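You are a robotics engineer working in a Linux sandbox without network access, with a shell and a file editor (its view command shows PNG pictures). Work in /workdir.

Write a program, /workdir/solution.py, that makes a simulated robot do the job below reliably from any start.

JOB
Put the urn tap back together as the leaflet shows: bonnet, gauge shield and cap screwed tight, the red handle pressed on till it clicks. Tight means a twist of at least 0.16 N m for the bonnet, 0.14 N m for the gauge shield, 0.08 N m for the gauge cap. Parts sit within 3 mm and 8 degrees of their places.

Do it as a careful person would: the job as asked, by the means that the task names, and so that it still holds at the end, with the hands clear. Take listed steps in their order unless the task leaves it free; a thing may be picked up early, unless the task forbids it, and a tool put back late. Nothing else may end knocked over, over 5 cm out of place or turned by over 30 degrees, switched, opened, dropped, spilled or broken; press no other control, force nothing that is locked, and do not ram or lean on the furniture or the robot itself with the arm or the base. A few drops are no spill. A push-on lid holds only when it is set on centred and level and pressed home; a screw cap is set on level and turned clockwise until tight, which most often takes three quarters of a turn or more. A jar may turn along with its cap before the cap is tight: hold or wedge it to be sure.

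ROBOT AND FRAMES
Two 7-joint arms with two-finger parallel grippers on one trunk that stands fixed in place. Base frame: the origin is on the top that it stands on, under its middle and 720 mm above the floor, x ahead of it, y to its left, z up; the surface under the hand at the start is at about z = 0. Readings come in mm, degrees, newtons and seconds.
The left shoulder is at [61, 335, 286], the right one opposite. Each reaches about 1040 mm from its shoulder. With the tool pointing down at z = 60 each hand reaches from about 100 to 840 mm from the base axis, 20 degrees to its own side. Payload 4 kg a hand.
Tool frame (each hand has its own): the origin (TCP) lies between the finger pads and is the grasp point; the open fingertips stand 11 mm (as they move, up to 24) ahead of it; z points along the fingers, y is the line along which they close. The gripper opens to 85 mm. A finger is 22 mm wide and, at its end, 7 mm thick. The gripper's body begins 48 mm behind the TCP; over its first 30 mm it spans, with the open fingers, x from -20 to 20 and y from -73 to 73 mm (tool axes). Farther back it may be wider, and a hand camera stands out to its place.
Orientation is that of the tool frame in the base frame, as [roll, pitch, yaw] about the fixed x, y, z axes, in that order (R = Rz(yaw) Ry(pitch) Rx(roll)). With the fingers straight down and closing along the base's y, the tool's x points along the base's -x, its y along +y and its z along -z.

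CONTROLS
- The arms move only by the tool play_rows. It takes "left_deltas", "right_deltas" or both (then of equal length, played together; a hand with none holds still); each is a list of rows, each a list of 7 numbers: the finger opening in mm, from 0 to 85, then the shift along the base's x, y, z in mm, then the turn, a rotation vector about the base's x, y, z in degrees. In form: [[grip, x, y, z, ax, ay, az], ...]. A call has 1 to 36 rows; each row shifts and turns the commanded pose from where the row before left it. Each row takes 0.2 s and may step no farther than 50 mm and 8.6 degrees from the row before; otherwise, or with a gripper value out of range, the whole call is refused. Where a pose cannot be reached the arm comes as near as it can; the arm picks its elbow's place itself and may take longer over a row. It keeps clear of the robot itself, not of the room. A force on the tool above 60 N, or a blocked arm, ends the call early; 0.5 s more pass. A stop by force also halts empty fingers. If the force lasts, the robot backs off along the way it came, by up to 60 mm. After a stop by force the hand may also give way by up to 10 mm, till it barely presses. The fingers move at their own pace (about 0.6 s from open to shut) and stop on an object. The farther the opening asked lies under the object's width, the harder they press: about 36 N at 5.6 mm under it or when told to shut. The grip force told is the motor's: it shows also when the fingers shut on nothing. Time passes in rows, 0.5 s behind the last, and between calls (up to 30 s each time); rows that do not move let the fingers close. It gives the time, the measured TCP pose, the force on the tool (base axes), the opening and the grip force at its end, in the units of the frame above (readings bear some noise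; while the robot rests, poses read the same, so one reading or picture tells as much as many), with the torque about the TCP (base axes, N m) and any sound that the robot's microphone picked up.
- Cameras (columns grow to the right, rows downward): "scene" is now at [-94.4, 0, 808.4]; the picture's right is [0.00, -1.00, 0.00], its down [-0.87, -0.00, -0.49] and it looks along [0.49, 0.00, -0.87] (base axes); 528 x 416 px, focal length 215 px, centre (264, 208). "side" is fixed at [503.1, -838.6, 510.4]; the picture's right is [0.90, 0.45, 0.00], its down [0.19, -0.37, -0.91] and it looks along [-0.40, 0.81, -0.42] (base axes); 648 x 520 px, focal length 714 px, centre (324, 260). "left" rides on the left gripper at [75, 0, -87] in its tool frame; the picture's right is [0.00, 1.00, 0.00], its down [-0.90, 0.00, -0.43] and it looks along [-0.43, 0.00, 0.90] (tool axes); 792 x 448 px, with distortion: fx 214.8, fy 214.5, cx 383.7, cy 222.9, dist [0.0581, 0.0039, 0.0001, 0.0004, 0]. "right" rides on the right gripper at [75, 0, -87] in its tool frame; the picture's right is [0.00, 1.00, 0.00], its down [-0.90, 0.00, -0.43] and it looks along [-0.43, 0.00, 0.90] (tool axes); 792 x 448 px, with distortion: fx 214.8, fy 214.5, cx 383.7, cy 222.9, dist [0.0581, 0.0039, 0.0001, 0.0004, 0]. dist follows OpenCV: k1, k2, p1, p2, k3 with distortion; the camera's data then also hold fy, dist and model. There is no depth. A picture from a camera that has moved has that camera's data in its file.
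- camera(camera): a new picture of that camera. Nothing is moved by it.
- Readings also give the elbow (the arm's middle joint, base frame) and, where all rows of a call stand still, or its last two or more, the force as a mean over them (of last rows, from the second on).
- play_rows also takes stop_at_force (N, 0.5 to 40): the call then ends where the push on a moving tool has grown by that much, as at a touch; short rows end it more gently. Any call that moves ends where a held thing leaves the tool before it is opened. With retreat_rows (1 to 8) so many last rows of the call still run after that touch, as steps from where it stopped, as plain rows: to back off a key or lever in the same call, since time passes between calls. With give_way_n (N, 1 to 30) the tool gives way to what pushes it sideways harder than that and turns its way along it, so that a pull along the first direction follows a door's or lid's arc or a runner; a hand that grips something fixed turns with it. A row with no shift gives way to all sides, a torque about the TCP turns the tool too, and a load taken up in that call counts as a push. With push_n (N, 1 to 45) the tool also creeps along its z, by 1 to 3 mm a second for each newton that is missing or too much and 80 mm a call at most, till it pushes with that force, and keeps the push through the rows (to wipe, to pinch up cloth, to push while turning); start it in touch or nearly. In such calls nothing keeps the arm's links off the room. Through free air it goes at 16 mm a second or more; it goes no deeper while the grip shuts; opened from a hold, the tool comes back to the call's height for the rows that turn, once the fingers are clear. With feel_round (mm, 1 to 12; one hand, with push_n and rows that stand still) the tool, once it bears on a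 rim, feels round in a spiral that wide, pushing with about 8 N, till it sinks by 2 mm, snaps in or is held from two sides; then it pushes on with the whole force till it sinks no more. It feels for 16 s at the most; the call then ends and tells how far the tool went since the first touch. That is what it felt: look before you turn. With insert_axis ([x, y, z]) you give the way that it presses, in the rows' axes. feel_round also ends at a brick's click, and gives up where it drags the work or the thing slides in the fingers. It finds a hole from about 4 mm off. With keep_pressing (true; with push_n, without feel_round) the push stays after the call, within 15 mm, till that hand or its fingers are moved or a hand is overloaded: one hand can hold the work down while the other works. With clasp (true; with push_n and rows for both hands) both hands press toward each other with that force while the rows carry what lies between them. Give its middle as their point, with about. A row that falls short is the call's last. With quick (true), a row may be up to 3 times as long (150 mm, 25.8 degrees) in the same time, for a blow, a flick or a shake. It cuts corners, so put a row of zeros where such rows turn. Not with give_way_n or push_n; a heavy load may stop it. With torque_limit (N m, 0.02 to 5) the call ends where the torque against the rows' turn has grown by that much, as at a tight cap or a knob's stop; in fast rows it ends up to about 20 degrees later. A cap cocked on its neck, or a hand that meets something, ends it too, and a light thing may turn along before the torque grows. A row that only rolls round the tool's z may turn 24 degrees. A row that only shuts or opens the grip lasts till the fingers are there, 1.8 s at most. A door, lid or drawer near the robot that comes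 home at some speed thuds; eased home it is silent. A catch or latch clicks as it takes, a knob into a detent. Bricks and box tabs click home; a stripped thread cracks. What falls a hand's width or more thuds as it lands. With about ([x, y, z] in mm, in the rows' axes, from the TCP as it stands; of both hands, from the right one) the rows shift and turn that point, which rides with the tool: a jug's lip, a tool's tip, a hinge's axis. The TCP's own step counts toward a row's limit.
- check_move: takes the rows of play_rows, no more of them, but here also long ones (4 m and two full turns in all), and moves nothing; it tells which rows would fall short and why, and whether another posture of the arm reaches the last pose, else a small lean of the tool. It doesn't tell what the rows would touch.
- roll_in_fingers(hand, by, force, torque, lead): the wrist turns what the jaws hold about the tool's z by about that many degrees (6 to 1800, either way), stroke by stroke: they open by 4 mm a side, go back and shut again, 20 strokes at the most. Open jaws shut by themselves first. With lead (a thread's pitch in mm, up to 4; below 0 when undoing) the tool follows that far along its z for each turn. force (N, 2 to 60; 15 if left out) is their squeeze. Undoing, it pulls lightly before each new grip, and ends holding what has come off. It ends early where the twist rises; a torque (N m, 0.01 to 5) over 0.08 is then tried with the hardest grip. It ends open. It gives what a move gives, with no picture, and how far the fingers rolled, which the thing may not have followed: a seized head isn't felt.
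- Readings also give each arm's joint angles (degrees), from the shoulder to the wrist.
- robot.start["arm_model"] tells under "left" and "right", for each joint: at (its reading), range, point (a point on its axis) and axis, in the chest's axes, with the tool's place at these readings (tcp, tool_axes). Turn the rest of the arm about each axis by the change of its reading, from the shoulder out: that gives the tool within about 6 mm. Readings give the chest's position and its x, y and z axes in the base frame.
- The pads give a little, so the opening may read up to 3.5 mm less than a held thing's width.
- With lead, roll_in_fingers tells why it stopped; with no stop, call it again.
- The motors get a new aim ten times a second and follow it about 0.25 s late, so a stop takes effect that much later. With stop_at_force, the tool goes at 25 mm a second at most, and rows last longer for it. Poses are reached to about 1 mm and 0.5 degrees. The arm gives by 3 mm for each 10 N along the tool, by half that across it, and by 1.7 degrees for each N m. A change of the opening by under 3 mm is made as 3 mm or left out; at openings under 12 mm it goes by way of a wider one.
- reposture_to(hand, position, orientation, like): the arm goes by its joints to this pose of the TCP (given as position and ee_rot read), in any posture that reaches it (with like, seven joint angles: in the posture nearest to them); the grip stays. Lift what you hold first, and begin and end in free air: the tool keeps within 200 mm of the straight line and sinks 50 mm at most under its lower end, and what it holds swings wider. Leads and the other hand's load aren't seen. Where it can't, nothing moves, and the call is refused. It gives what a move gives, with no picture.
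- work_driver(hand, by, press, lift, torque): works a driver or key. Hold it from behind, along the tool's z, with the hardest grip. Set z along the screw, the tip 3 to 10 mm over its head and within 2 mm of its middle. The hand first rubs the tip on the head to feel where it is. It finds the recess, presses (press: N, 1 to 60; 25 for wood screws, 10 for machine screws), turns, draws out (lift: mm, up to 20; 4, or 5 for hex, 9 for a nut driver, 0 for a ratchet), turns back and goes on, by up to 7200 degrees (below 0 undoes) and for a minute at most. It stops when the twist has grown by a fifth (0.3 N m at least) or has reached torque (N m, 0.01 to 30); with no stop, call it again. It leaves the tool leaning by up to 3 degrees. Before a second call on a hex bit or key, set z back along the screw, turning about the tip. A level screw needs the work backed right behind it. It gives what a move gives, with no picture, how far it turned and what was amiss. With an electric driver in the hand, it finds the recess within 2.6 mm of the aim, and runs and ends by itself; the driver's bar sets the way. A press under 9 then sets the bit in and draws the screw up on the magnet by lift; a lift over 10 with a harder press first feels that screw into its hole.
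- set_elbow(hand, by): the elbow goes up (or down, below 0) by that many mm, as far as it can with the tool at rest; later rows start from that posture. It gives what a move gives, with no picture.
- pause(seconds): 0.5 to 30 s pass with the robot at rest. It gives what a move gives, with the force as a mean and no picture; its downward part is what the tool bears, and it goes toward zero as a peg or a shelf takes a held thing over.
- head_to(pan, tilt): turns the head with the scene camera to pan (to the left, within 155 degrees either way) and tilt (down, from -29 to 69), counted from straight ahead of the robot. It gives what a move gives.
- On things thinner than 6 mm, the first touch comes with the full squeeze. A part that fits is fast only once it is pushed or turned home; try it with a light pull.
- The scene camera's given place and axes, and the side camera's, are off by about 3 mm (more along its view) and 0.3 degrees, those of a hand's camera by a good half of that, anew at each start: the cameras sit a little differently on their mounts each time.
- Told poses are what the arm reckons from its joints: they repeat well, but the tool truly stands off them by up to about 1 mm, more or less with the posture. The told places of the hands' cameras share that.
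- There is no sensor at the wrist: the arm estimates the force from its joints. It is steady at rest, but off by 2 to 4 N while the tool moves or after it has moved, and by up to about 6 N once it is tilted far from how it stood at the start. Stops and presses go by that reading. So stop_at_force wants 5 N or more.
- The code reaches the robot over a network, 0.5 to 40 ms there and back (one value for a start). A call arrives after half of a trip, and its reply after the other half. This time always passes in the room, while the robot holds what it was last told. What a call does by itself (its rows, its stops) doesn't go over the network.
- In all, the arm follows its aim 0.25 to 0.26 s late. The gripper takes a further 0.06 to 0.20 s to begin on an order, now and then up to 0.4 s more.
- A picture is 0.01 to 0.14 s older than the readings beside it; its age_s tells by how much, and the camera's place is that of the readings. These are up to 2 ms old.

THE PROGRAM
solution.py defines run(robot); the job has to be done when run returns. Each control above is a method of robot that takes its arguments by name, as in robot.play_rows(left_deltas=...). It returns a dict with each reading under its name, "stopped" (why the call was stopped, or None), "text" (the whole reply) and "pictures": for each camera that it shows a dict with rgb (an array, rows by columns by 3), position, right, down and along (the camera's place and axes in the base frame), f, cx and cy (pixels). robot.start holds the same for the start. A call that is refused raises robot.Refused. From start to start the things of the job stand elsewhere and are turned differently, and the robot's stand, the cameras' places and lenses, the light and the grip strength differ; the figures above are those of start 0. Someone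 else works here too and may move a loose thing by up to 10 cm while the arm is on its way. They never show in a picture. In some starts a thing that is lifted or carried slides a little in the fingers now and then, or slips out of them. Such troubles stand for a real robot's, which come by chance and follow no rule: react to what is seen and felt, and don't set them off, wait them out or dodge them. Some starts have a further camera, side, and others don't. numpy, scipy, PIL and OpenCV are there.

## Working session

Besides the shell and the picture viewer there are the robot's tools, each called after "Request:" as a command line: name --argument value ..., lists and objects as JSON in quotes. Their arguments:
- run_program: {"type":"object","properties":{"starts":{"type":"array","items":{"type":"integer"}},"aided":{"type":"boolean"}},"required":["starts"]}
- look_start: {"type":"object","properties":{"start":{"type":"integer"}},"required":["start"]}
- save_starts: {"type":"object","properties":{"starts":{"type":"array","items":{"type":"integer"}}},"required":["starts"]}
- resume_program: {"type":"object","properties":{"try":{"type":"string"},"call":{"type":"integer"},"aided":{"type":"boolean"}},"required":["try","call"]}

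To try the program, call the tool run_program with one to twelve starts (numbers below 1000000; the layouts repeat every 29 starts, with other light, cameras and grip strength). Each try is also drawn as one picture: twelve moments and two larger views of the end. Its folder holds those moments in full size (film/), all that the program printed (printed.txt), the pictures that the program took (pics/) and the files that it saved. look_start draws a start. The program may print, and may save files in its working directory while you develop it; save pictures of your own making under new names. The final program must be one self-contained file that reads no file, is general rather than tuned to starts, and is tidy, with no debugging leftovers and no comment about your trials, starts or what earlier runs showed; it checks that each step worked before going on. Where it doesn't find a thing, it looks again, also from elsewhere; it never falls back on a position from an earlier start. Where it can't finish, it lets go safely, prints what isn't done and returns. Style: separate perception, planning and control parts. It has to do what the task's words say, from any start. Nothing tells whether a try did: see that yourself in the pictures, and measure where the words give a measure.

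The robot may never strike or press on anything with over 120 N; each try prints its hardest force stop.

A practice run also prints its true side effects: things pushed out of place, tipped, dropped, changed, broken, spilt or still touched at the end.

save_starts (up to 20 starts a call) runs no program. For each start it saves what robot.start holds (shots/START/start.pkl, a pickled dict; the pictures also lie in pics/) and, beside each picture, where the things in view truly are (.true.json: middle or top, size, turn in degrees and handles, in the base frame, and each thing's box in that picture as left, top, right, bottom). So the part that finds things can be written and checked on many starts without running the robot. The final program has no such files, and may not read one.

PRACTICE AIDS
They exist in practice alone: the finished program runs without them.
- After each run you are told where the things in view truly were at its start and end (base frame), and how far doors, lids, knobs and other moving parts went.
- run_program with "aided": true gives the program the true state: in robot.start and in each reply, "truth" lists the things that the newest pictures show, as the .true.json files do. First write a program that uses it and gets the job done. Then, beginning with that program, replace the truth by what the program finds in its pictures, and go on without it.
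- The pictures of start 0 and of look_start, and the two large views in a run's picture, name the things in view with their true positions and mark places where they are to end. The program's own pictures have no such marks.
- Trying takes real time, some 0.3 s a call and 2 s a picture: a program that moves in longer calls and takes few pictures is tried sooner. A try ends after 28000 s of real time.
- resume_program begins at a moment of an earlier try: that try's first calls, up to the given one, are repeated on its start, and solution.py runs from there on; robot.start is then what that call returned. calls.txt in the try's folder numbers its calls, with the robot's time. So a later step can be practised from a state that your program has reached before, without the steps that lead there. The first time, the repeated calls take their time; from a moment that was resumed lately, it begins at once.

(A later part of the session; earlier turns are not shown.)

```bash
cd /workdir && cat src/g_*.py src/f_*.py
```

```text
def tilt_of(pose):
    """0 for an upright thing, 90 for one that lies, 180 for one upside down."""
    return 90 * round(angle_between(pose.axis, Z) / 90)


def yaw_of(pose):
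    return bearing(pose.axis if tilt_of(pose) == 90 else pose.R[:, 0])


def postures(kind):
    """The ways in which a thing can rest on the table: its tilt, and whether it is turned end for end."""
    if kind is TAP or kind is BLOCK:
        return [(0, 0)] + [(0, 180)] * (kind is BLOCK)
    return [(0, 0), (90, 0)] + [(90, 180), (180, 0)] * (not kind.two_ended)


def silhouette_colour(kind, pose, views):
    """How well a thing in this pose would have its colour in the pictures."""
    shares = []
    for view in views:
        mask = view.draw(np.zeros_like(view.covered), kind.shape.placed(pose)) > view.covered
        if mask.any():
            shares.append(likeness(view, kind.colour)[mask].mean())
    return np.mean(shares) if shares else 0.0


def footprint_peaks(kind, tilt, views, favour, count=4):
    """Places and yaws where a patch of a thing's colour, as large as its footprint, has bare table round it."""
    def mean_over(mask, values):
        return cv2.filter2D(values, -1, np.float32(mask / mask.sum()), borderType=cv2.BORDER_CONSTANT)

    corners = kind.resting(tilt).apply(kind.shape.corners)
    level = min(kind.level, 0.7 * corners[:, 2].max())
    patch, bare = colour_map(views, kind.colour, level), bare_map(views, 0.6 * level)
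    outline = cv2.convexHull(np.float32(corners[:, :2]))[:, 0]
    reach = int(np.hypot(*outline.T).max() / CELL) + 8
    responses, yaws = [], [0] if kind.round and tilt != 90 else np.arange(0, 360 if kind is TAP else 180, 10)
    for yaw in yaws:
        inside = np.zeros((2 * reach + 1,) * 2, np.uint8)
        cells = outline @ turn(Z, yaw)[:2, :2].T / CELL + reach
        cv2.fillConvexPoly(inside, np.int32(cells[:, ::-1] * 8), 1, shift=3)
        near, far = (cv2.dilate(inside, np.ones((n, n))) for n in (7, 13))
        contrast = mean_over(inside, patch) - mean_over(near - inside, patch)
        responses.append(contrast * (0.1 + mean_over(far - near, bare) ** 2))
    response, which, peaks = favour * np.max(responses, 0), np.argmax(responses, 0), []
    least = max(0.04, 0.3 * response.max())
    while len(peaks) < count and response.max() > least:
        cell = np.unravel_index(response.argmax(), response.shape)
        peaks.append((GROUND[cell], yaws[which[cell]], response[cell]))
        response[level_distance(GROUND, GROUND[cell]) < min(reach * CELL, 60)] = 0
    return peaks


def nearest_views(views, points, count=3):
    """The nearest views that show a fair share of some points."""
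    seeing = [view for view in views if view.shows(points).mean() > 0.4]
    return sorted(seeing, key=lambda view: np.linalg.norm(view.pose.p - points.mean(0)))[:count]


def settle(kind, guess, views, reach, turns):
    """Fit a thing that rests on the table, from a guess that may be off by reach and turned by up to turns."""
    middle = guess.apply(kind.middle)
    views = nearest_views(views, guess.apply(kind.shape.corners))
    if not views:
        return Match(guess)
    if kind.round and tilt_of(guess) != 90:
        turns = 0.0
    pixel = np.linalg.norm(views[0].pose.p - middle) / views[0].focal[0]
    guesses = [guess.turned(turn(Z, yaw), middle) for yaw in np.linspace(-turns, turns, 2 * int(0.8 * turns ** 0.5) + 1)]
    guess = shift_search(kind.shape, guesses, views, level_shifts(reach, max(pixel, reach / 10)))
    match = fit(kind.shape, guess, views, (3, 3, 0.5, 0, 0, min(turns, 5)), kind.middle, reaches=(2, 1.5, 1.2, 1.2))
    match.colour = silhouette_colour(kind, match.pose, views)
    return match


def candidates(kind, views, favour):
    """Matches for a thing anywhere on the table; favour is a map of how likely each place is."""
    matches, peaks = [], {}
    for tilt, flip in postures(kind):
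        if tilt not in peaks:
            peaks[tilt] = footprint_peaks(kind, tilt, views, favour)
        for place, yaw, response in peaks[tilt]:
            matches.append(settle(kind, kind.resting(tilt, place, yaw + flip), views, 8, 8 if kind.long else 30))
            matches[-1].footprint = response * (0.7 if tilt and not kind.long else 1)
    return [match for match in matches if match.convincing]


def close_match(kind, believed, views):
    """The best match near a believed pose, in whichever posture the thing may have been mistaken for that."""
    lies, matches = tilt_of(believed) == 90, []
    for tilt, flip in postures(kind):
        if (tilt == 90) == lies or not kind.long:
            guess = kind.resting(tilt, believed.apply(kind.middle), yaw_of(believed) + flip)
            matches.append(settle(kind, guess, views, 10, (8 if lies else 30) if kind.long else 90))
            matches[-1].score += 0.03 * (angle_between(guess.axis, believed.axis) < 30)
    return max(matches, key=lambda match: match.score * match.colour ** 0.5)


ROOM_CELL, ROOM_MOST = 2 * CELL, 60.0


def clutter_heights(views, occupied):
    """A map of how high unknown things may stand.

    Navy plates are stands with a post on them; large pale things are leaflets, which slope up and away.
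    """
    def patches(colour, least, size):
        mask = ndimage.binary_closing(occupied & (colour_map(views, colour, 0) > least), np.ones((5, 5)))
        return ndimage.binary_opening(ndimage.binary_fill_holes(mask), np.ones((size, size)))

    occupied = ndimage.binary_opening(ndimage.binary_fill_holes(occupied), np.ones((4, 4)))
    leaflets = ndimage.binary_dilation(patches("white", 0.3, 36), iterations=8) & occupied
    slopes = np.minimum(10 + 1.4 * CELL * np.cumsum(leaflets, 0), 280) * leaflets
    return np.max([45 * occupied, 180 * patches("navy", 0.15, 24), slopes], axis=0)


class Scene:
    """What is believed to stand where."""

    def __init__(self, feet):
        self.fixed = [(MAST, at())] + [(ARM_FOOT, Pose(foot)) for foot in feet]
        self.tap = self.block = None
        self.free = self.clutter = None  # a map of the free mat, and a grid of distances from unknown things
        self.loose, self.fitted = {}, {}  # poses of the parts that are not yet in the tap, and of those that are
        self.ruled_out = []  # parts, each with a place where a close look showed something else

    def assembly(self, but=None):
        """Shapes and poses of the tap and of what is in it."""
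        parts = [(PARTS[name].shape, pose) for name, pose in self.fitted.items() if name != but]
        return [(TAP.shape, self.tap)] + parts if self.tap else []

    def things(self, but=None):
        """Shapes and poses of all that is known."""
        parts = [(PARTS[name].shape, pose) for name, pose in self.loose.items() if name != but]
        return self.fixed + self.assembly(but) + parts + [(BLOCK.shape, self.block)] * bool(self.block)

    def apart(self, views, but=None):
        """The views, less what the known things stand in front of."""
        hulls = [hull for shape, pose in self.things(but) for hull in shape.placed(pose)]
        return [view.cover(hulls) for view in views]

    def in_tap(self, shape, pose, but=None):
        """A shape less the edges that the tap and its parts hide when it has this pose."""
        for other, place in self.assembly(but):
            if other is not shape:
                shape = shape.behind(other, pose.inverse() @ place)
        return shape

    def room(self, points, but=None):
        """How far points are from the nearest thing, up to ROOM_MOST."""
        cells = np.moveaxis((points - GROUND[0, 0]) / ROOM_CELL, -1, 0)
        room = np.minimum(ndimage.map_coordinates(self.clutter, cells, order=1, mode="nearest"), ROOM_MOST)
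        for shape, pose in self.things(but):
            corners = pose.apply(shape.corners)
            near = ((points > corners.min(0) - ROOM_MOST) & (points < corners.max(0) + ROOM_MOST)).all(-1)
            if near.any():
                room[near] = np.minimum(room[near], shape.distance(pose.local(points[near])))
        return room

    def survey(self, views):
        """Find anew, in pictures of the whole table, all that is loose on it."""
        self.loose, self.block = {}, None
        self.tap = self.tap or self.search(TAP, views, 250 * X)
        if not self.tap:
            return
        self.block = self.search(BLOCK, views, self.tap.p)
        for name in PARTS:
            if name not in self.fitted:
                self.find(name, views, self.tap.p)
        views = self.apart(views)
        bare = bare_map(views, 0) * (colour_map(views, "white", 0) < 0.8)
        self.free = (bare == 1) & (colour_map(views, "mat", 0) > 0.2)
        heights = ndimage.maximum_filter(clutter_heights(views, bare == 0), 2)[::2, ::2, None]
        self.clutter = (ndimage.distance_transform_edt(np.arange(0, 345, ROOM_CELL) >= heights) - 1) * ROOM_CELL

    def search(self, kind, views, near):
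        """The likeliest pose of a thing on the table, or None."""
        def merit(match):
            place = match.pose.apply(kind.middle)
            doubts = sum(other is kind and level_distance(place, there) < 20 for other, there in self.ruled_out)
            return match.score * match.colour * match.footprint * 0.3 ** doubts

        matches = candidates(kind, self.apart(views), 1 / (1 + (level_distance(GROUND, near) / 520) ** 4))
        return max(matches, key=merit).pose if matches else None

    def find(self, name, views, near):
        """Search the pictures for a part."""
        pose = name == "tube" and self.tube_in_block(views) or self.search(PARTS[name], views, near)
        if pose:
            self.loose[name] = pose

    def tube_in_block(self, views):
        """The tube's pose if it stands in the draining block, else None."""
        if not self.block:
            return None
        guess = self.block @ TUBE_IN_BLOCK
        shape = PARTS["tube"].shape.only(lambda points, eye: points[:, 2] > 40)
        match = fit(shape, guess, nearest_views(views, guess.apply([[0, 0, 90]])), (0.6, 0.6, 0.3, 0.5, 0.5, 0), reaches=(2, 1.5, 1.2))
        return match.pose if match.score > 0.08 else None

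    def sight(self, name, views):
        """Correct a loose part's pose from close pictures; forget it if the last of them does not show it."""
        kind, believed, newest = PARTS[name], self.loose.pop(name), views[-1:]
        if name == "tube" and self.block and level_distance(believed.p, self.block.p) < 30 and not tilt_of(believed):
            block, self.block = self.block, None
            match = settle(BLOCK, block, self.apart(newest), 6, 4)
            if match.convincing:
                self.block = fit(BLOCK.shape, match.pose, self.apart(views), (2, 2, 1, 0, 0, 2)).pose
            else:
                self.block = self.search(BLOCK, newest, block.p)
            self.find(name, views, believed.p)
        elif believed.p[2] > 50:
            if pose := self.match_in_tap(name, believed, views):
                self.loose[name] = pose
        elif not nearest_views(self.apart(newest), believed.apply(kind.shape.corners)):
            self.loose[name] = believed
        elif (match := close_match(kind, believed, self.apart(newest))).convincing:
            self.loose[name] = match.pose
            if len(views) > 1 and match.pose.gap(believed)[0] < 4:
                spread = (2, 2, 1, 0, 0, 3 * (tilt_of(believed) == 90 or not kind.round))
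                self.loose[name] = fit(kind.shape, believed, self.apart(views, name), spread, kind.middle).pose
        else:
            self.ruled_out.append((kind, believed.apply(kind.middle)))
            self.find(name, newest, believed.p)

    def match_in_tap(self, name, guess, views):
        """The pose of a part on its way into the tap, which may sit higher than guessed; None if it is not seen."""
        kind, shape = PARTS[name], self.in_tap(PARTS[name].shape, guess, name)
        shifts = np.vstack([level_shifts(min(3 + z / 2, 7), 1) + z * Z for z in range(-2, 18)])
        match = fit(shape, shift_search(shape, [guess], views, shifts), views, (1, 1, 1.5, 2, 2, 4 * (not kind.round)),
                    kind.middle, reaches=(2, 1.5, 1.2))
        match.colour = silhouette_colour(kind, match.pose, views)
        self.dbg = match
        return match.pose if match.score > 0.3 and match.colour > (0.12 if kind.colour in ("metal", "glass") else 0.3) else None

    def sight_fitted(self, step, views):
        """Note where a part is that may be in the tap; tells whether it sits in its place. The last view looks straight down."""
        name, home = step.part, self.tap @ at(step.x, 0, step.home)
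        self.loose.pop(name, None)
        if step.sunk:
            face = home.apply(ring_samples(PARTS[name].width / 2 - 2, PARTS[name].height, 1)[0])
            pose = home if sampled(views[-1], "rust", face)[0].mean() > 0.5 else None
        else:
            pose = self.match_in_tap(name, home, views)
        if pose and pose.p[2] < home.p[2] + step.slack and level_distance(pose.p, home.p) < step.slack + 0.5:
            self.fitted[name] = home
        elif pose:
            self.loose[name] = pose
        return name in self.fitted

    def sight_target(self, step, views):
        """Where a part's underside has to be as it first meets something, and where as it comes to rest."""
        shape = self.in_tap(TAP.shape, self.tap)
        guess = shift_search(shape, [self.tap], views, level_shifts(4, 0.8))
        self.tap = tap = fit(shape, guess, views, (2, 2, 1.5, 0.15, 0.15, 1), [step.x, 0, 60], reaches=(2, 1.5, 1.2)).pose
        rim = shape.only(lambda points, eye: (level_distance(points, step.x * X) < 16) & (points[:, 2] > 50))
        tap = fit(rim, tap, views, (0.7, 0.7, 0.3, 0, 0, 0), reaches=(1.5, 1.2)).pose
        meets, rests = tap.apply([[step.x, 0, step.meets], [step.x, 0, step.rests]])
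        if step.over:
            kind, guess = PARTS[step.over], tap @ at(step.x, 0, step_of(step.over).home)
            top = self.in_tap(kind.shape, guess, step.over).only(lambda points, eye: points[:, 2] > kind.height - 12)
            guess = shift_search(top, [guess], views, level_shifts(1.5 + kind.height / 12, 0.5))
            place = fit(top, guess, views, (1, 1, 0.4, 0, 0, 0), reaches=(1.5, 1.2, 1.2)).pose.p
            meets = place * LEVEL + meets[2] * Z
        return meets, rests if step.centred else meets * LEVEL + rests[2] * Z

    def sight_load(self, load, view, tool, opening):
        """Correct the pose of a part in the fingers if a picture clearly shows it elsewhere; tells whether it does."""
        held, kind, view = load.pose, load.kind, view.seen_from(tool)
        shape = self.in_tap(kind.shape, tool @ held).finer()
        if kind.soft:
            shape = shape.only(lambda points, eye: abs(held.apply(points)[:, 1]) < 0.3 * opening)
        pads, axes = fingertips(opening) * Z, np.column_stack([np.cross(Y, held.axis), Y, held.axis])

        def best(guesses, shifts, slack):
            if not kind.round:
                guesses = [guess.turned(turn(guess.axis, angle)) for guess in guesses for angle in range(-16, 17, 8)]
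            guess = shift_search(shape, guesses, [view], shifts)
            return fit(shape, guess, [view], (0.4, 0.3, slack, 0.3, 1.5 * slack, 4 * (not kind.round)), guess.local(pads), axes,
                       reaches=(2, 1.5, 1.2))

        there = best([held], np.zeros((1, 3)), 0.5)
        moved = best([held.turned(turn(Y, angle), pads) for angle in (range(-12, 13, 3) if kind.long else [0])],
                     np.outer(np.arange(-16, 16.1, 0.5), -tool.R[2]), 1.0)
        self.dbg = there, moved
        slid = moved.score > there.score + 0.2 and moved.evidence > 1.5 * there.evidence and moved.score > 0.5
        if slid:
            load.pose = moved.pose
        return slid


def ramp(values, low, high):
    return np.clip((values - low) / (high - low), 0, 1)


def tints(view):
    """Red and blue over green, and lightness, of each pixel: logarithms, counted from those of the green mat."""
    logs = np.log(cv2.GaussianBlur(view.rgb.astype(np.float32), (0, 0), 0.7) + 8)
    tint = np.dstack([logs[..., 0] - logs[..., 1], logs[..., 2] - logs[..., 1], logs[..., 1]])
    sample = tint[::3, ::3].reshape(-1, 3)
    green = -sample[:, :2].mean(1)
    sample = sample[(green > 0.08) & (green < 0.3) & (abs(sample[:, 0] - sample[:, 1]) < 0.35) & (sample[:, 2] > 4.3)]
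    if len(sample) < 50:
        return tint - np.float32([-0.12, -0.18, 4.95])
    counts, *bins = np.histogram2d(sample[:, 0], sample[:, 1], 40, [[-0.5, 0.3]] * 2)
    peak = np.unravel_index(ndimage.gaussian_filter(counts, 1).argmax(), counts.shape)
    near = np.hypot(*(sample[:, :2] - [bins[0][peak[0]], bins[1][peak[1]]]).T) < 0.08
    return tint - np.median(sample[near], 0)


def likeness(view, colour):
    """How well each pixel fits a colour, from 0 to 1."""
    if "tints" not in view.cache:
        view.cache["tints"] = tints(view)
    if colour not in view.cache:
        red, blue, light = np.moveaxis(view.cache["tints"], -1, 0)
        strength, hue = np.hypot(red, blue), np.degrees(np.arctan2(blue, red))
        grey = ramp(np.hypot(red - 0.17, blue - 0.08), 0.22, 0.12) * ramp(strength, 0.06, 0.13)
        if colour in HUES:
            middle, spread, least = HUES[colour]
            like = ramp(abs(wrap(hue - middle)), 1.4 * spread, spread) * ramp(strength, 0.6 * least, least)
        elif colour == "mat":
            like = (strength < 0.09) & (light > -0.7)
        elif colour == "bare":
            wood = (np.hypot(red - 0.36, blue + 0.1) < 0.14) & (abs(light) < 0.6)
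            like = np.maximum(likeness(view, "mat"), cv2.morphologyEx(np.uint8(wood), cv2.MORPH_OPEN, np.ones((9, 9))))
        else:
            like = dict(black=grey * ramp(light, -0.25, -0.55), white=grey * ramp(light, -0.05, 0.15),
                        metal=np.maximum(grey * ramp(light, -1.0, -0.5), ramp(light, 0.25, 0.45) * (strength < 0.35)),
                        glass=ramp(light - cv2.medianBlur(np.uint8(np.clip(light * 100 + 128, 0, 255)), 41) / 100 + 1.28,
                                   0.02, 0.08) * (strength < 0.2))[colour]
        view.cache[colour] = np.float32(like)
    return view.cache[colour]


HUES = dict(blue=(140, 14, 0.35), green=(220, 20, 0.35), red=(4, 13, 0.55), orange=(-40, 14, 0.5),
            yellow=(-70, 11, 0.45), navy=(100, 25, 0.25), rust=(-20, 22, 0.5))  # hue, its spread, least strength


def sampled(view, colour, points):
    """Likeness to a colour where points appear, and whether they do."""
    pixels = view.project(points).astype(np.float32)
    flat = pixels.reshape(-1, pixels.shape[-2], 2)
    shown = cv2.remap(1 - view.covered, flat, None, cv2.INTER_NEAREST).reshape(pixels.shape[:-1]) > 0
    return cv2.remap(likeness(view, colour), flat, None, cv2.INTER_LINEAR).reshape(shown.shape) * shown, shown


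CELL = 2.5
GROUND = np.moveaxis(np.mgrid[-130:650:CELL, -620:720:CELL, 0:1], 0, -1)[:, :, 0]


def cell_of(points):
    """Row and column in a map of the table."""
    cells = np.round((np.asarray(points)[..., :2] - GROUND[0, 0, :2]) / CELL).astype(int)
    return tuple(np.moveaxis(np.clip(cells, 0, np.array(GROUND.shape[:2]) - 1), -1, 0))


def colour_map(views, colour, level):
    """A map of the table: how much the views agree that there is this colour at this height."""
    total, weights = 0.0, 1e-9
    for view in views:
        like, shown = sampled(view, colour, GROUND + level * Z)
        weight = shown * (300 / np.linalg.norm(GROUND - view.pose.p, axis=-1)) ** 4
        total, weights = total + like * weight, weights + weight
    return np.float32(total / weights)


def bare_map(views, level):
    """A map of the table: 1 where some view sees bare table through this height, 0 where none does, a half where unseen."""
    bare, shown = np.any([np.array(sampled(view, "bare", GROUND + level * Z)) > 0.5 for view in views], axis=0)
    return np.float32(np.where(shown, bare, 0.5))
```

```bash
cd /workdir && cat src/h_*.py src/i_*.py
```

```text
# ======================================================================================
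# Planning
# ======================================================================================


class ArmModel:
    """Kinematics of one seven-joint arm, for many postures at a time."""

    def __init__(self, description, chest):
        self.reference = np.array(description["at"], float)
        self.low, self.high = np.array(description["range"], float).T
        self.points = chest.apply(description["point"])
        self.axes = unit(np.array(description["axis"], float) @ chest.R.T)
        self.tool = chest @ Pose(np.array(description["tcp"], float),
                                 Rotation.from_matrix(np.array(description["tool_axes"]).T).as_matrix())
        points, axes, _, _ = (a[0] for a in self.forward(np.zeros((1, 7))))
        self.foot = points[0] * [1, 1, 0]
        self.shoulder = np.array([*points[0, :2], points[1, 2]])
        self.upper, self.fore = points[3, 2] - points[1, 2], points[5, 2] - points[3, 2]
        self.stretched = self.forward(np.zeros((1, 7)))[3][0]
        self.hand = self.forward(np.zeros((1, 7)))[2][0, 2] - points[5, 2]
        self.signs, self.side = np.sign(axes[:, 1] + axes[:, 2]), np.sign(self.foot[1])

    def forward(self, q):
        """Joint places, joint axes, tool places and tool axes of postures q (n by 7)."""
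        q = np.radians(np.atleast_2d(q) - self.reference)
        R, p = np.broadcast_to(np.eye(3), (len(q), 3, 3)), np.zeros((len(q), 3))
        points, axes = [], []
        for j in range(7):
            points.append(R @ self.points[j] + p)
            axes.append(R @ self.axes[j])
            K = np.cross(np.eye(3), self.axes[j])
            R = R @ (np.eye(3) + np.sin(q[:, j, None, None]) * K + (1 - np.cos(q[:, j, None, None])) * (K @ K))
            p = points[-1] - R @ self.points[j]
        return np.stack(points, 1), np.stack(axes, 1), R @ self.tool.p + p, R @ self.tool.R

    def links(self, q):
        """Convex pieces that enclose the upper arm and the forearm."""
        joints = self.forward(q)[0][0]
        ball = 55 * unit(np.array([corner for corner in product((-1, 0, 1), repeat=3) if any(corner)]))
        places = np.vstack([np.linspace(self.shoulder, joints[3], 5), np.linspace(joints[3], joints[5], 5)])
        return [np.vstack([a + ball, b + ball]) for a, b in zip(places, places[1:])]

    def follow(self, q, p, R, rounds=4):
        """Postures near q that put the tool at places p with axes R, and whether they do."""
        q, lever = np.array(np.atleast_2d(q), float), 200.0
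        for n in range(rounds + 1):
            points, axes, at, has = self.forward(q)
            spin = Rotation.from_matrix(R @ has.transpose(0, 2, 1)).as_rotvec()
            error = np.hstack([p - at, lever * spin])
            if n == rounds:
                return q, np.linalg.norm(error, axis=1) < 1.5
            J = np.concatenate([np.cross(axes, at[:, None] - points), lever * axes], 2)
            weights = np.linalg.solve(J.transpose(0, 2, 1) @ J + 25.0 * np.eye(6), error[..., None])
            q += np.degrees((J @ weights)[..., 0])

    def solve(self, p, R):
        """Postures for tool places p and axes R, with the elbow at its highest, and whether they reach them."""
        wrist = p - self.hand * R[:, :, 2] - self.shoulder
        span = np.linalg.norm(wrist, axis=1, keepdims=True)
        ahead = unit(wrist)
        outward = np.cross(ahead, unit(np.cross(Z, ahead)))
        along = np.clip((self.upper ** 2 - self.fore ** 2 + span ** 2) / (2 * span), -self.upper, self.upper)
        upper = unit(ahead * along + outward * np.sqrt(np.maximum(self.upper ** 2 - along ** 2, 1.0)))
        fore = unit(wrist - upper * self.upper)
        q, frame = np.zeros((len(p), 7)), np.broadcast_to(np.eye(3), R.shape)
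        for j, link in ((0, upper), (2, fore), (4, R[:, :, 2])):
            v = np.einsum("nji,nj->ni", frame, link)
            q[:, j], q[:, j + 1] = np.arctan2(v[:, 1], v[:, 0]), np.arccos(np.clip(v[:, 2], -1, 1))
            frame = frame @ Rotation.from_euler("ZY", q[:, j:j + 2]).as_matrix()
        rest = frame.transpose(0, 2, 1) @ R @ self.stretched.T
        q[:, 6] = np.arctan2(rest[:, 1, 0], rest[:, 0, 0])
        q, reached = self.follow(np.degrees(q) * self.signs, p, R)
        return wrap(q), reached

    def polar(self, pose, twist_near=0.0):
        """A tool pose as the arm has it: the wrist's bearing and distance, the tool's height, lean (two) and twist."""
        wrist = pose.p - self.hand * pose.axis - self.foot
        R = turn(Z, -bearing(wrist)) @ pose.R
        lean = Rotation.from_matrix(swing(-Z, R[:, 2]))
        twist = twist_near + wrap(bearing(lean.inv().apply(R[:, 0])) - twist_near)
        return np.array([bearing(wrist), np.hypot(*wrist[:2]), pose.p[2], *lean.as_rotvec(degrees=True)[:2], twist])

    def unpolar(self, polar):
        way, distance, height, *lean, twist = polar
        R = turn(Z, way) @ Rotation.from_rotvec([*lean, 0], degrees=True).as_matrix() @ tool_down(twist)
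        return Pose((self.foot + distance * heading(way) + self.hand * R[:, 2]) * [1, 1, 0] + height * Z, R)

    def arc(self, start, end, twist_near=0.0):
        """Poses from start to end that go round the arm's foot and do not wind up the wrist."""
        a, b = self.polar(start, twist_near), self.polar(end)
        n = int(np.ceil(max(abs(b - a) / [15, 150, 150, 20, 20, 30]) + 1e-6))
        return [self.unpolar(a + (b - a) * k / n) for k in range(1, n + 1)]

    def station(self, way, distance, height, twist):
        """A pose with the fingers straight down; way and twist count outward, to the arm's own side."""
        return self.unpolar([self.side * way, distance, height, 0, 0, self.side * twist])

    def strain(self, poses):
        """How awkward each of some tool poses is for the arm; infinite where it is out of reach."""
        q, reached = self.solve(np.array([pose.p for pose in poses]), np.array([pose.R for pose in poses]))
        way, distance, twist = np.array([self.polar(pose) for pose in poses])[:, [0, 1, 5]].T
        fine = reached & (abs(q[:, 1::2]) < self.high[1::2] - 4).all(1) & (abs(twist) < 165) & (abs(self.side * way - 10) < 145)
        return np.where(fine, (twist / 110) ** 2 + (twist / 150) ** 12 + (way / 120) ** 12 + ((distance - 420) / 260) ** 2, np.inf)


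PARK = (55, 420, 330, 0)  # stations of an arm: bearing, distance from its foot, height, twist
SURVEYS = ((PARK, (12, 270, 300, -12), (-35, 330, 300, 35), (-66, 260, 300, 50)),
           ((100, 280, 300, -80), (30, 260, 300, -90), (-20, 260, 300, 90), (-50, 380, 300, 0), (-82, 260, 300, 90)))
STAND_OFF, HOVER, LEAST_ROOM, TRAVEL_ROOM, TRAVEL_HEIGHT = 45.0, 28.0, 3.0, 20.0, 60.0
EASY = 4.5  # the cost up to which a plan is as good as any


@dataclass
class Plan:
    """Tool poses for one hand to go through, with its fingers at some opening."""
    hand: str
    poses: list
    cost: float
    opening: float = 0.0
    part: Pose = None  # where the part is taken to be
    direct: bool = False  # its grip is the one that the tap needs


def ranked(plans):
    return sorted((plan for plan in plans if plan.cost < np.inf), key=lambda plan: plan.cost)


def filled(poses, shift=15.0, spin=6.0):
    """The same way in steps of at most this shift and spin."""
    dense = [poses[0]]
    for a, b in zip(poses, poses[1:]):
        distance, angle = a.gap(b)
        dense += [a.toward(b, share) for share in np.linspace(0, 1, int(max(distance / shift, angle / spin) - 0.01) + 2)[1:]]
    return dense


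@dataclass(frozen=True)
class Grip:
    """A way to take a part that has some pose."""
    kind: Kind
    part: Pose
    yaw: float  # where the camera is
    lean: float = 0.0  # of the fingers, that way
    roll: float = 0.0  # of the fingers, to the side
    waist: float = 0.0  # where on the part; none for a grip from straight above, as the tap needs it

    @property
    def opening(self):
        return (self.kind.girth(self.waist) if self.waist else self.kind.width) + (9 if self.roll else 14)

    @property
    def tool(self):
        kind, part, rolled = self.kind, self.part, turn(heading(self.yaw), self.roll)
        R = rolled @ tool_down(self.yaw) @ turn(Y, self.lean)
        if not self.waist:
            return Pose(part.apply(kind.grip * Z) - R[:, 2] * fingertips(kind.width), R)
        if tilt_of(part) == 90:
            least = (2 * PAD_HALF * np.cos(np.radians(self.lean)) + 2.5) * (R[:, 2] @ part.axis < -0.5)
            middle = part.apply(min(max(self.waist, least), kind.height) * Z)
            depth = middle[2] - 1.8 - abs(rolled[2, :2]).max() * (self.opening / 2 + 8)
            corner = middle - depth / rolled[2, 2] * rolled[:, 2]
        else:
            foot = min(part.p[2], part.apply(kind.height * Z)[2])
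            corner = part.apply(kind.middle) * LEVEL - 3 * np.sign(self.lean) * heading(self.yaw)
            corner += (foot + max(self.waist - 10, 1.8)) * Z
        return Pose(corner - R @ [-PAD_HALF * np.sign(self.lean), 0, fingertips(kind.girth(self.waist))], R)

    @property
    def cost(self):
        """Of a grip that is less sure, or after which the part cannot be stood up."""
        if not self.waist:
            return 0.0
        upright = not tilt_of(self.part.turned(righting(self.tool, self.part, self.kind.dip)))
        return (3 + abs(abs(self.lean) - 51 * (upright and tilt_of(self.part) > 0)) / 25 + 0.5 * (self.lean < 0)
                + 5 * (not upright) + 2 * bool(self.roll) + 2 * (self.waist != self.kind.waists[0]))


def top_grips(kind, part):
    """Grips on an upright part from straight above."""
    yaws = np.arange(0, 360, 15) if kind.round else yaw_of(part) + np.array([0, 180])
    return [Grip(kind, part, yaw) for yaw in yaws if not tilt_of(part)]


def side_grips(kind, part):
    """Grips that only serve to move a part or to stand it up."""
    if tilt_of(part) != 90:
        return [Grip(kind, part, yaw, lean, 0, kind.waists[0]) for yaw in range(0, 360, 15) for lean in range(-59, 72, 10)]
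    ends = [part] + [part.turned(turn(part.R[:, 0], 180), part.apply(kind.middle))] * kind.two_ended
    choices = product(ends, yaw_of(part) + np.array([0, 180]), range(-60, 71, 10), (-14, 0, 14), kind.waists)
    return [grip for grip in (Grip(kind, *choice) for choice in choices)
            if not grip.roll or grip.part.apply(grip.waist * Z)[2] > 10]


def righting(tool, part, dip):
    """The rotation that brings a held part into its next resting posture: one nearer to upright if the grip allows."""
    tilt, fingers = tilt_of(part), tool.axis * LEVEL
    leaning = np.linalg.norm(fingers) > 0.55
    if tilt == 0 or tilt == 90 and fingers @ part.axis < -0.55:
        return swing(part.axis, Z)
    if tilt == 180 and not leaning:
        return swing(part.axis, -Z)
    along = unit(part.axis * LEVEL if tilt == 90 else -fingers)
    return swing(part.axis, along - np.tan(np.radians(dip)) * Z)


class Planner:
    """Proposes ways for the hands, the best first. It moves nothing."""

    def __init__(self, scene, models):
        self.scene, self.models = scene, models

    def clearances(self, poses, points, but=None):
        """For each tool pose, how near points in the tool's frame come to anything; below 0 if into the table."""
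        placed = np.array([pose.apply(points) for pose in poses])
        return np.where(placed[..., 2].min(1) > -0.5, self.scene.room(placed, but).min(1), -1)

    def crowding(self, poses, points, but=None):
        """The cost of coming near things; infinite if too near."""
        room = self.clearances(poses, points, but).min()
        return np.inf if room < LEAST_ROOM else 8 / room

    def strain(self, hand, poses):
        """The cost of the most awkward pose, and of coming near the other arm; infinite if one is out of reach."""
        foot = next(model.foot for other, model in self.models.items() if other != hand)
        nearest = min(level_distance(pose.backed(by).p, foot) for pose in poses for by in (40, 150, 300))
        return self.models[hand].strain(poses).max() + (150 / nearest) ** 4

    def routes(self, hand, start, twist, goal, points, lowest):
        """Clear ways from start to goal, each in three legs: up, round the arm's foot, and up or down."""
        first, last = self.clearances([start, goal], points) - 1
        far = level_distance(start.p, goal.p) > 100
        for height in np.arange(max(start.p[2], lowest * far), max(start.p[2] + 1, 460), 25):
            a, b = start.at_height(height), goal.at_height(height)
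            arc = self.models[hand].arc(a, b, twist)
            across = filled([a, *arc])
            places = np.array([pose.p for pose in across])
            needed = np.minimum(first + 0.15 * level_distance(places, start.p), last + 0.15 * level_distance(places, goal.p))
            if (min(pose.apply(points)[:, 2].min() for pose in across) > TRAVEL_HEIGHT * far
                    and (self.clearances(across, points) > np.minimum(needed, TRAVEL_ROOM)).all()
                    and self.clearances(filled([start, a]), points).min() > min(first, 6)
                    and self.clearances(filled([b, goal]), points).min() > min(last, 6)):
                yield [[a], arc, [goal]]

    def overhead(self, tool, points, room):
        """The lowest pose beside and above a tool's pose that has the camera where the tool was, or None."""
        for up in (0, 30, 60, 90):
            look = tool.shifted(up * Z - CAMERA_OFFSET * unit(tool.R[:, 0] * LEVEL))
            if self.clearances(filled([look, tool.shifted(up * Z)]), points).min() > room:
                return look
        return None

    def takes(self, name, grips, hands):
        """Plans to take a part: a pose to look at it from, two to come near it, the grip, and two to lift it."""
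        plans = []
        for grip in grips:
            tool, points = grip.tool, hand_points(grip.opening)
            lifted = tool.shifted((20 if grip.part.p[2] > 3 and not tilt_of(grip.part) else 4) * Z)
            near, out = tool.backed(STAND_OFF), lifted.backed(STAND_OFF)
            cost = self.crowding([tool, lifted, *filled([tool.backed(8), near, out])], points, name)
            if cost == np.inf or grip.kind.shape.distance(grip.part.local(tool.apply(points))).min() < 0:
                continue
            look = tool.backed(100) if grip.waist else self.overhead(tool.backed(60), points, 6)
            between = look and (look if grip.waist else near.at_height(look.p[2]))
            if look and self.crowding(filled([between, near]), points, name) < 2:
                plans += [Plan(hand, [look, between, near, tool, lifted, out], cost + grip.cost + self.strain(hand, [look, tool]),
                               grip.opening, grip.part, not grip.waist) for hand in hands]
        return ranked(plans)

    def fetches(self, name, inserters):
        """Plans to take a loose part: for the tap if that is easy, else also to put it down better."""
        kind, part = PARTS[name], self.scene.loose[name]
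        direct = self.takes(name, top_grips(kind, part), inserters)
        yield from (plan for plan in direct if plan.cost < EASY)
        yield from ranked([plan for plan in direct if plan.cost >= EASY] + self.takes(name, side_grips(kind, part), HANDS))

    def spots(self, hands, near):
        """Free places on the table from which one of these hands easily takes a part, the best first."""
        spots = GROUND[::12, ::12][ndimage.uniform_filter(np.float32(self.scene.free), 25, mode="constant")[::12, ::12] > 0.93]
        spots = spots[level_distance(spots, self.scene.tap.p) < 330]
        room = np.min([self.scene.room(spots + z * Z) for z in (10, 50, 100)], axis=0)
        reach = np.min([abs(level_distance(spots, self.models[hand].foot) - 440) for hand in hands], axis=0)
        feet = np.min([level_distance(spots, pose.p) for _, pose in self.scene.fixed], axis=0)
        cost = level_distance(spots, near) / 300 + (reach / 170) ** 4 + (150 / feet) ** 4 + (ROOM_MOST - room) / 10
        return spots[room > 35][np.argsort(cost[room > 35])]

    def set_downs(self, hand, tool, load, opening, inserters):
        """Plans to put a held part where it is better taken again: a pose above, the one to let go at, one to leave by."""
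        kind, empty, loaded = load.kind, hand_points(opening + 12), hand_points(opening, load)
        tool = tool.turned(righting(tool, tool @ load.pose, kind.dip))
        for spot in islice(self.spots(inserters, tool.p), 0, 60, 2):
            plans = []
            for yaw in range(0, 360, 30):
                down = tool.turned(turn(Z, yaw))
                lowest = min((down @ load.pose).apply(kind.shape.corners)[:, 2].min(), down.apply(empty)[:, 2].min() - 1)
                down = down.shifted(spot - (down @ load.pose).apply(kind.middle) * LEVEL - lowest * Z)
                poses = [down.shifted(35 * Z), down, down.backed(STAND_OFF + 10)]
                cost = self.strain(hand, poses)
                if cost < np.inf:
                    cost += self.crowding(poses[:1], loaded) + self.crowding(poses, empty)
                    part = down @ load.pose
                    plans.append(Plan(hand, poses, cost, opening + 12, kind.resting(tilt_of(part), spot, yaw_of(part))))
            for plan in ranked(plans)[:4]:
                if plan.cost < EASY and self.promising(load.name, plan.part, inserters):
                    yield plan

    def promising(self, name, part, inserters):
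        """Whether a part in this pose can be taken in a grip that gets it on."""
        if not tilt_of(part):
            return any(plan.cost < EASY for plan in self.takes(name, top_grips(PARTS[name], part), inserters))
        grips = [grip for grip in side_grips(PARTS[name], part) if grip.cost < (EASY if tilt_of(part) == 90 else 9)]
        return any(self.takes(name, [grip], HANDS) for grip in grips)

    def insertions(self, step, hand, load=None):
        """Plans to bring a part into the tap: a pose to look down on its place, two above it, and the lowest."""
        kind, tap = PARTS[step.part], self.scene.tap
        load = load or Load(step.part, Grip(kind, at(), 0).tool.inverse())
        empty, loaded = hand_points(kind.width + 12), hand_points(kind.width, load)
        plans = []
        for yaw in yaw_of(tap) + np.arange(0, 360, 15 if kind.round else 180):
            R = swing(tool_down(yaw) @ load.pose.axis, Z) @ tool_down(yaw)
            hover, lowest = (Pose(tap.apply([step.x, 0, z]) - R @ load.pose.p, R) for z in (step.clears + HOVER, step.rests))
            look = self.overhead(hover, loaded, 12)
            if look:
                room = self.clearances([lowest.backed(by) for by in (4, 20, 45)], empty, step.over).min()
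                cost = self.strain(hand, [look, lowest]) + (2 / room if room > 2 else np.inf) + (look.p[2] - hover.p[2]) / 90
                plans.append(Plan(hand, [look, hover.at_height(look.p[2]), hover, lowest], cost, kind.width + 12))
        return ranked(plans)

    def inspections(self, step):
        """Plans to look at a part's place from aside, and then from straight above."""
        return ranked(Plan(hand, plan.poses[2::-1], plan.cost, plan.opening)
                      for hand in HANDS for plan in self.insertions(step, hand))
```

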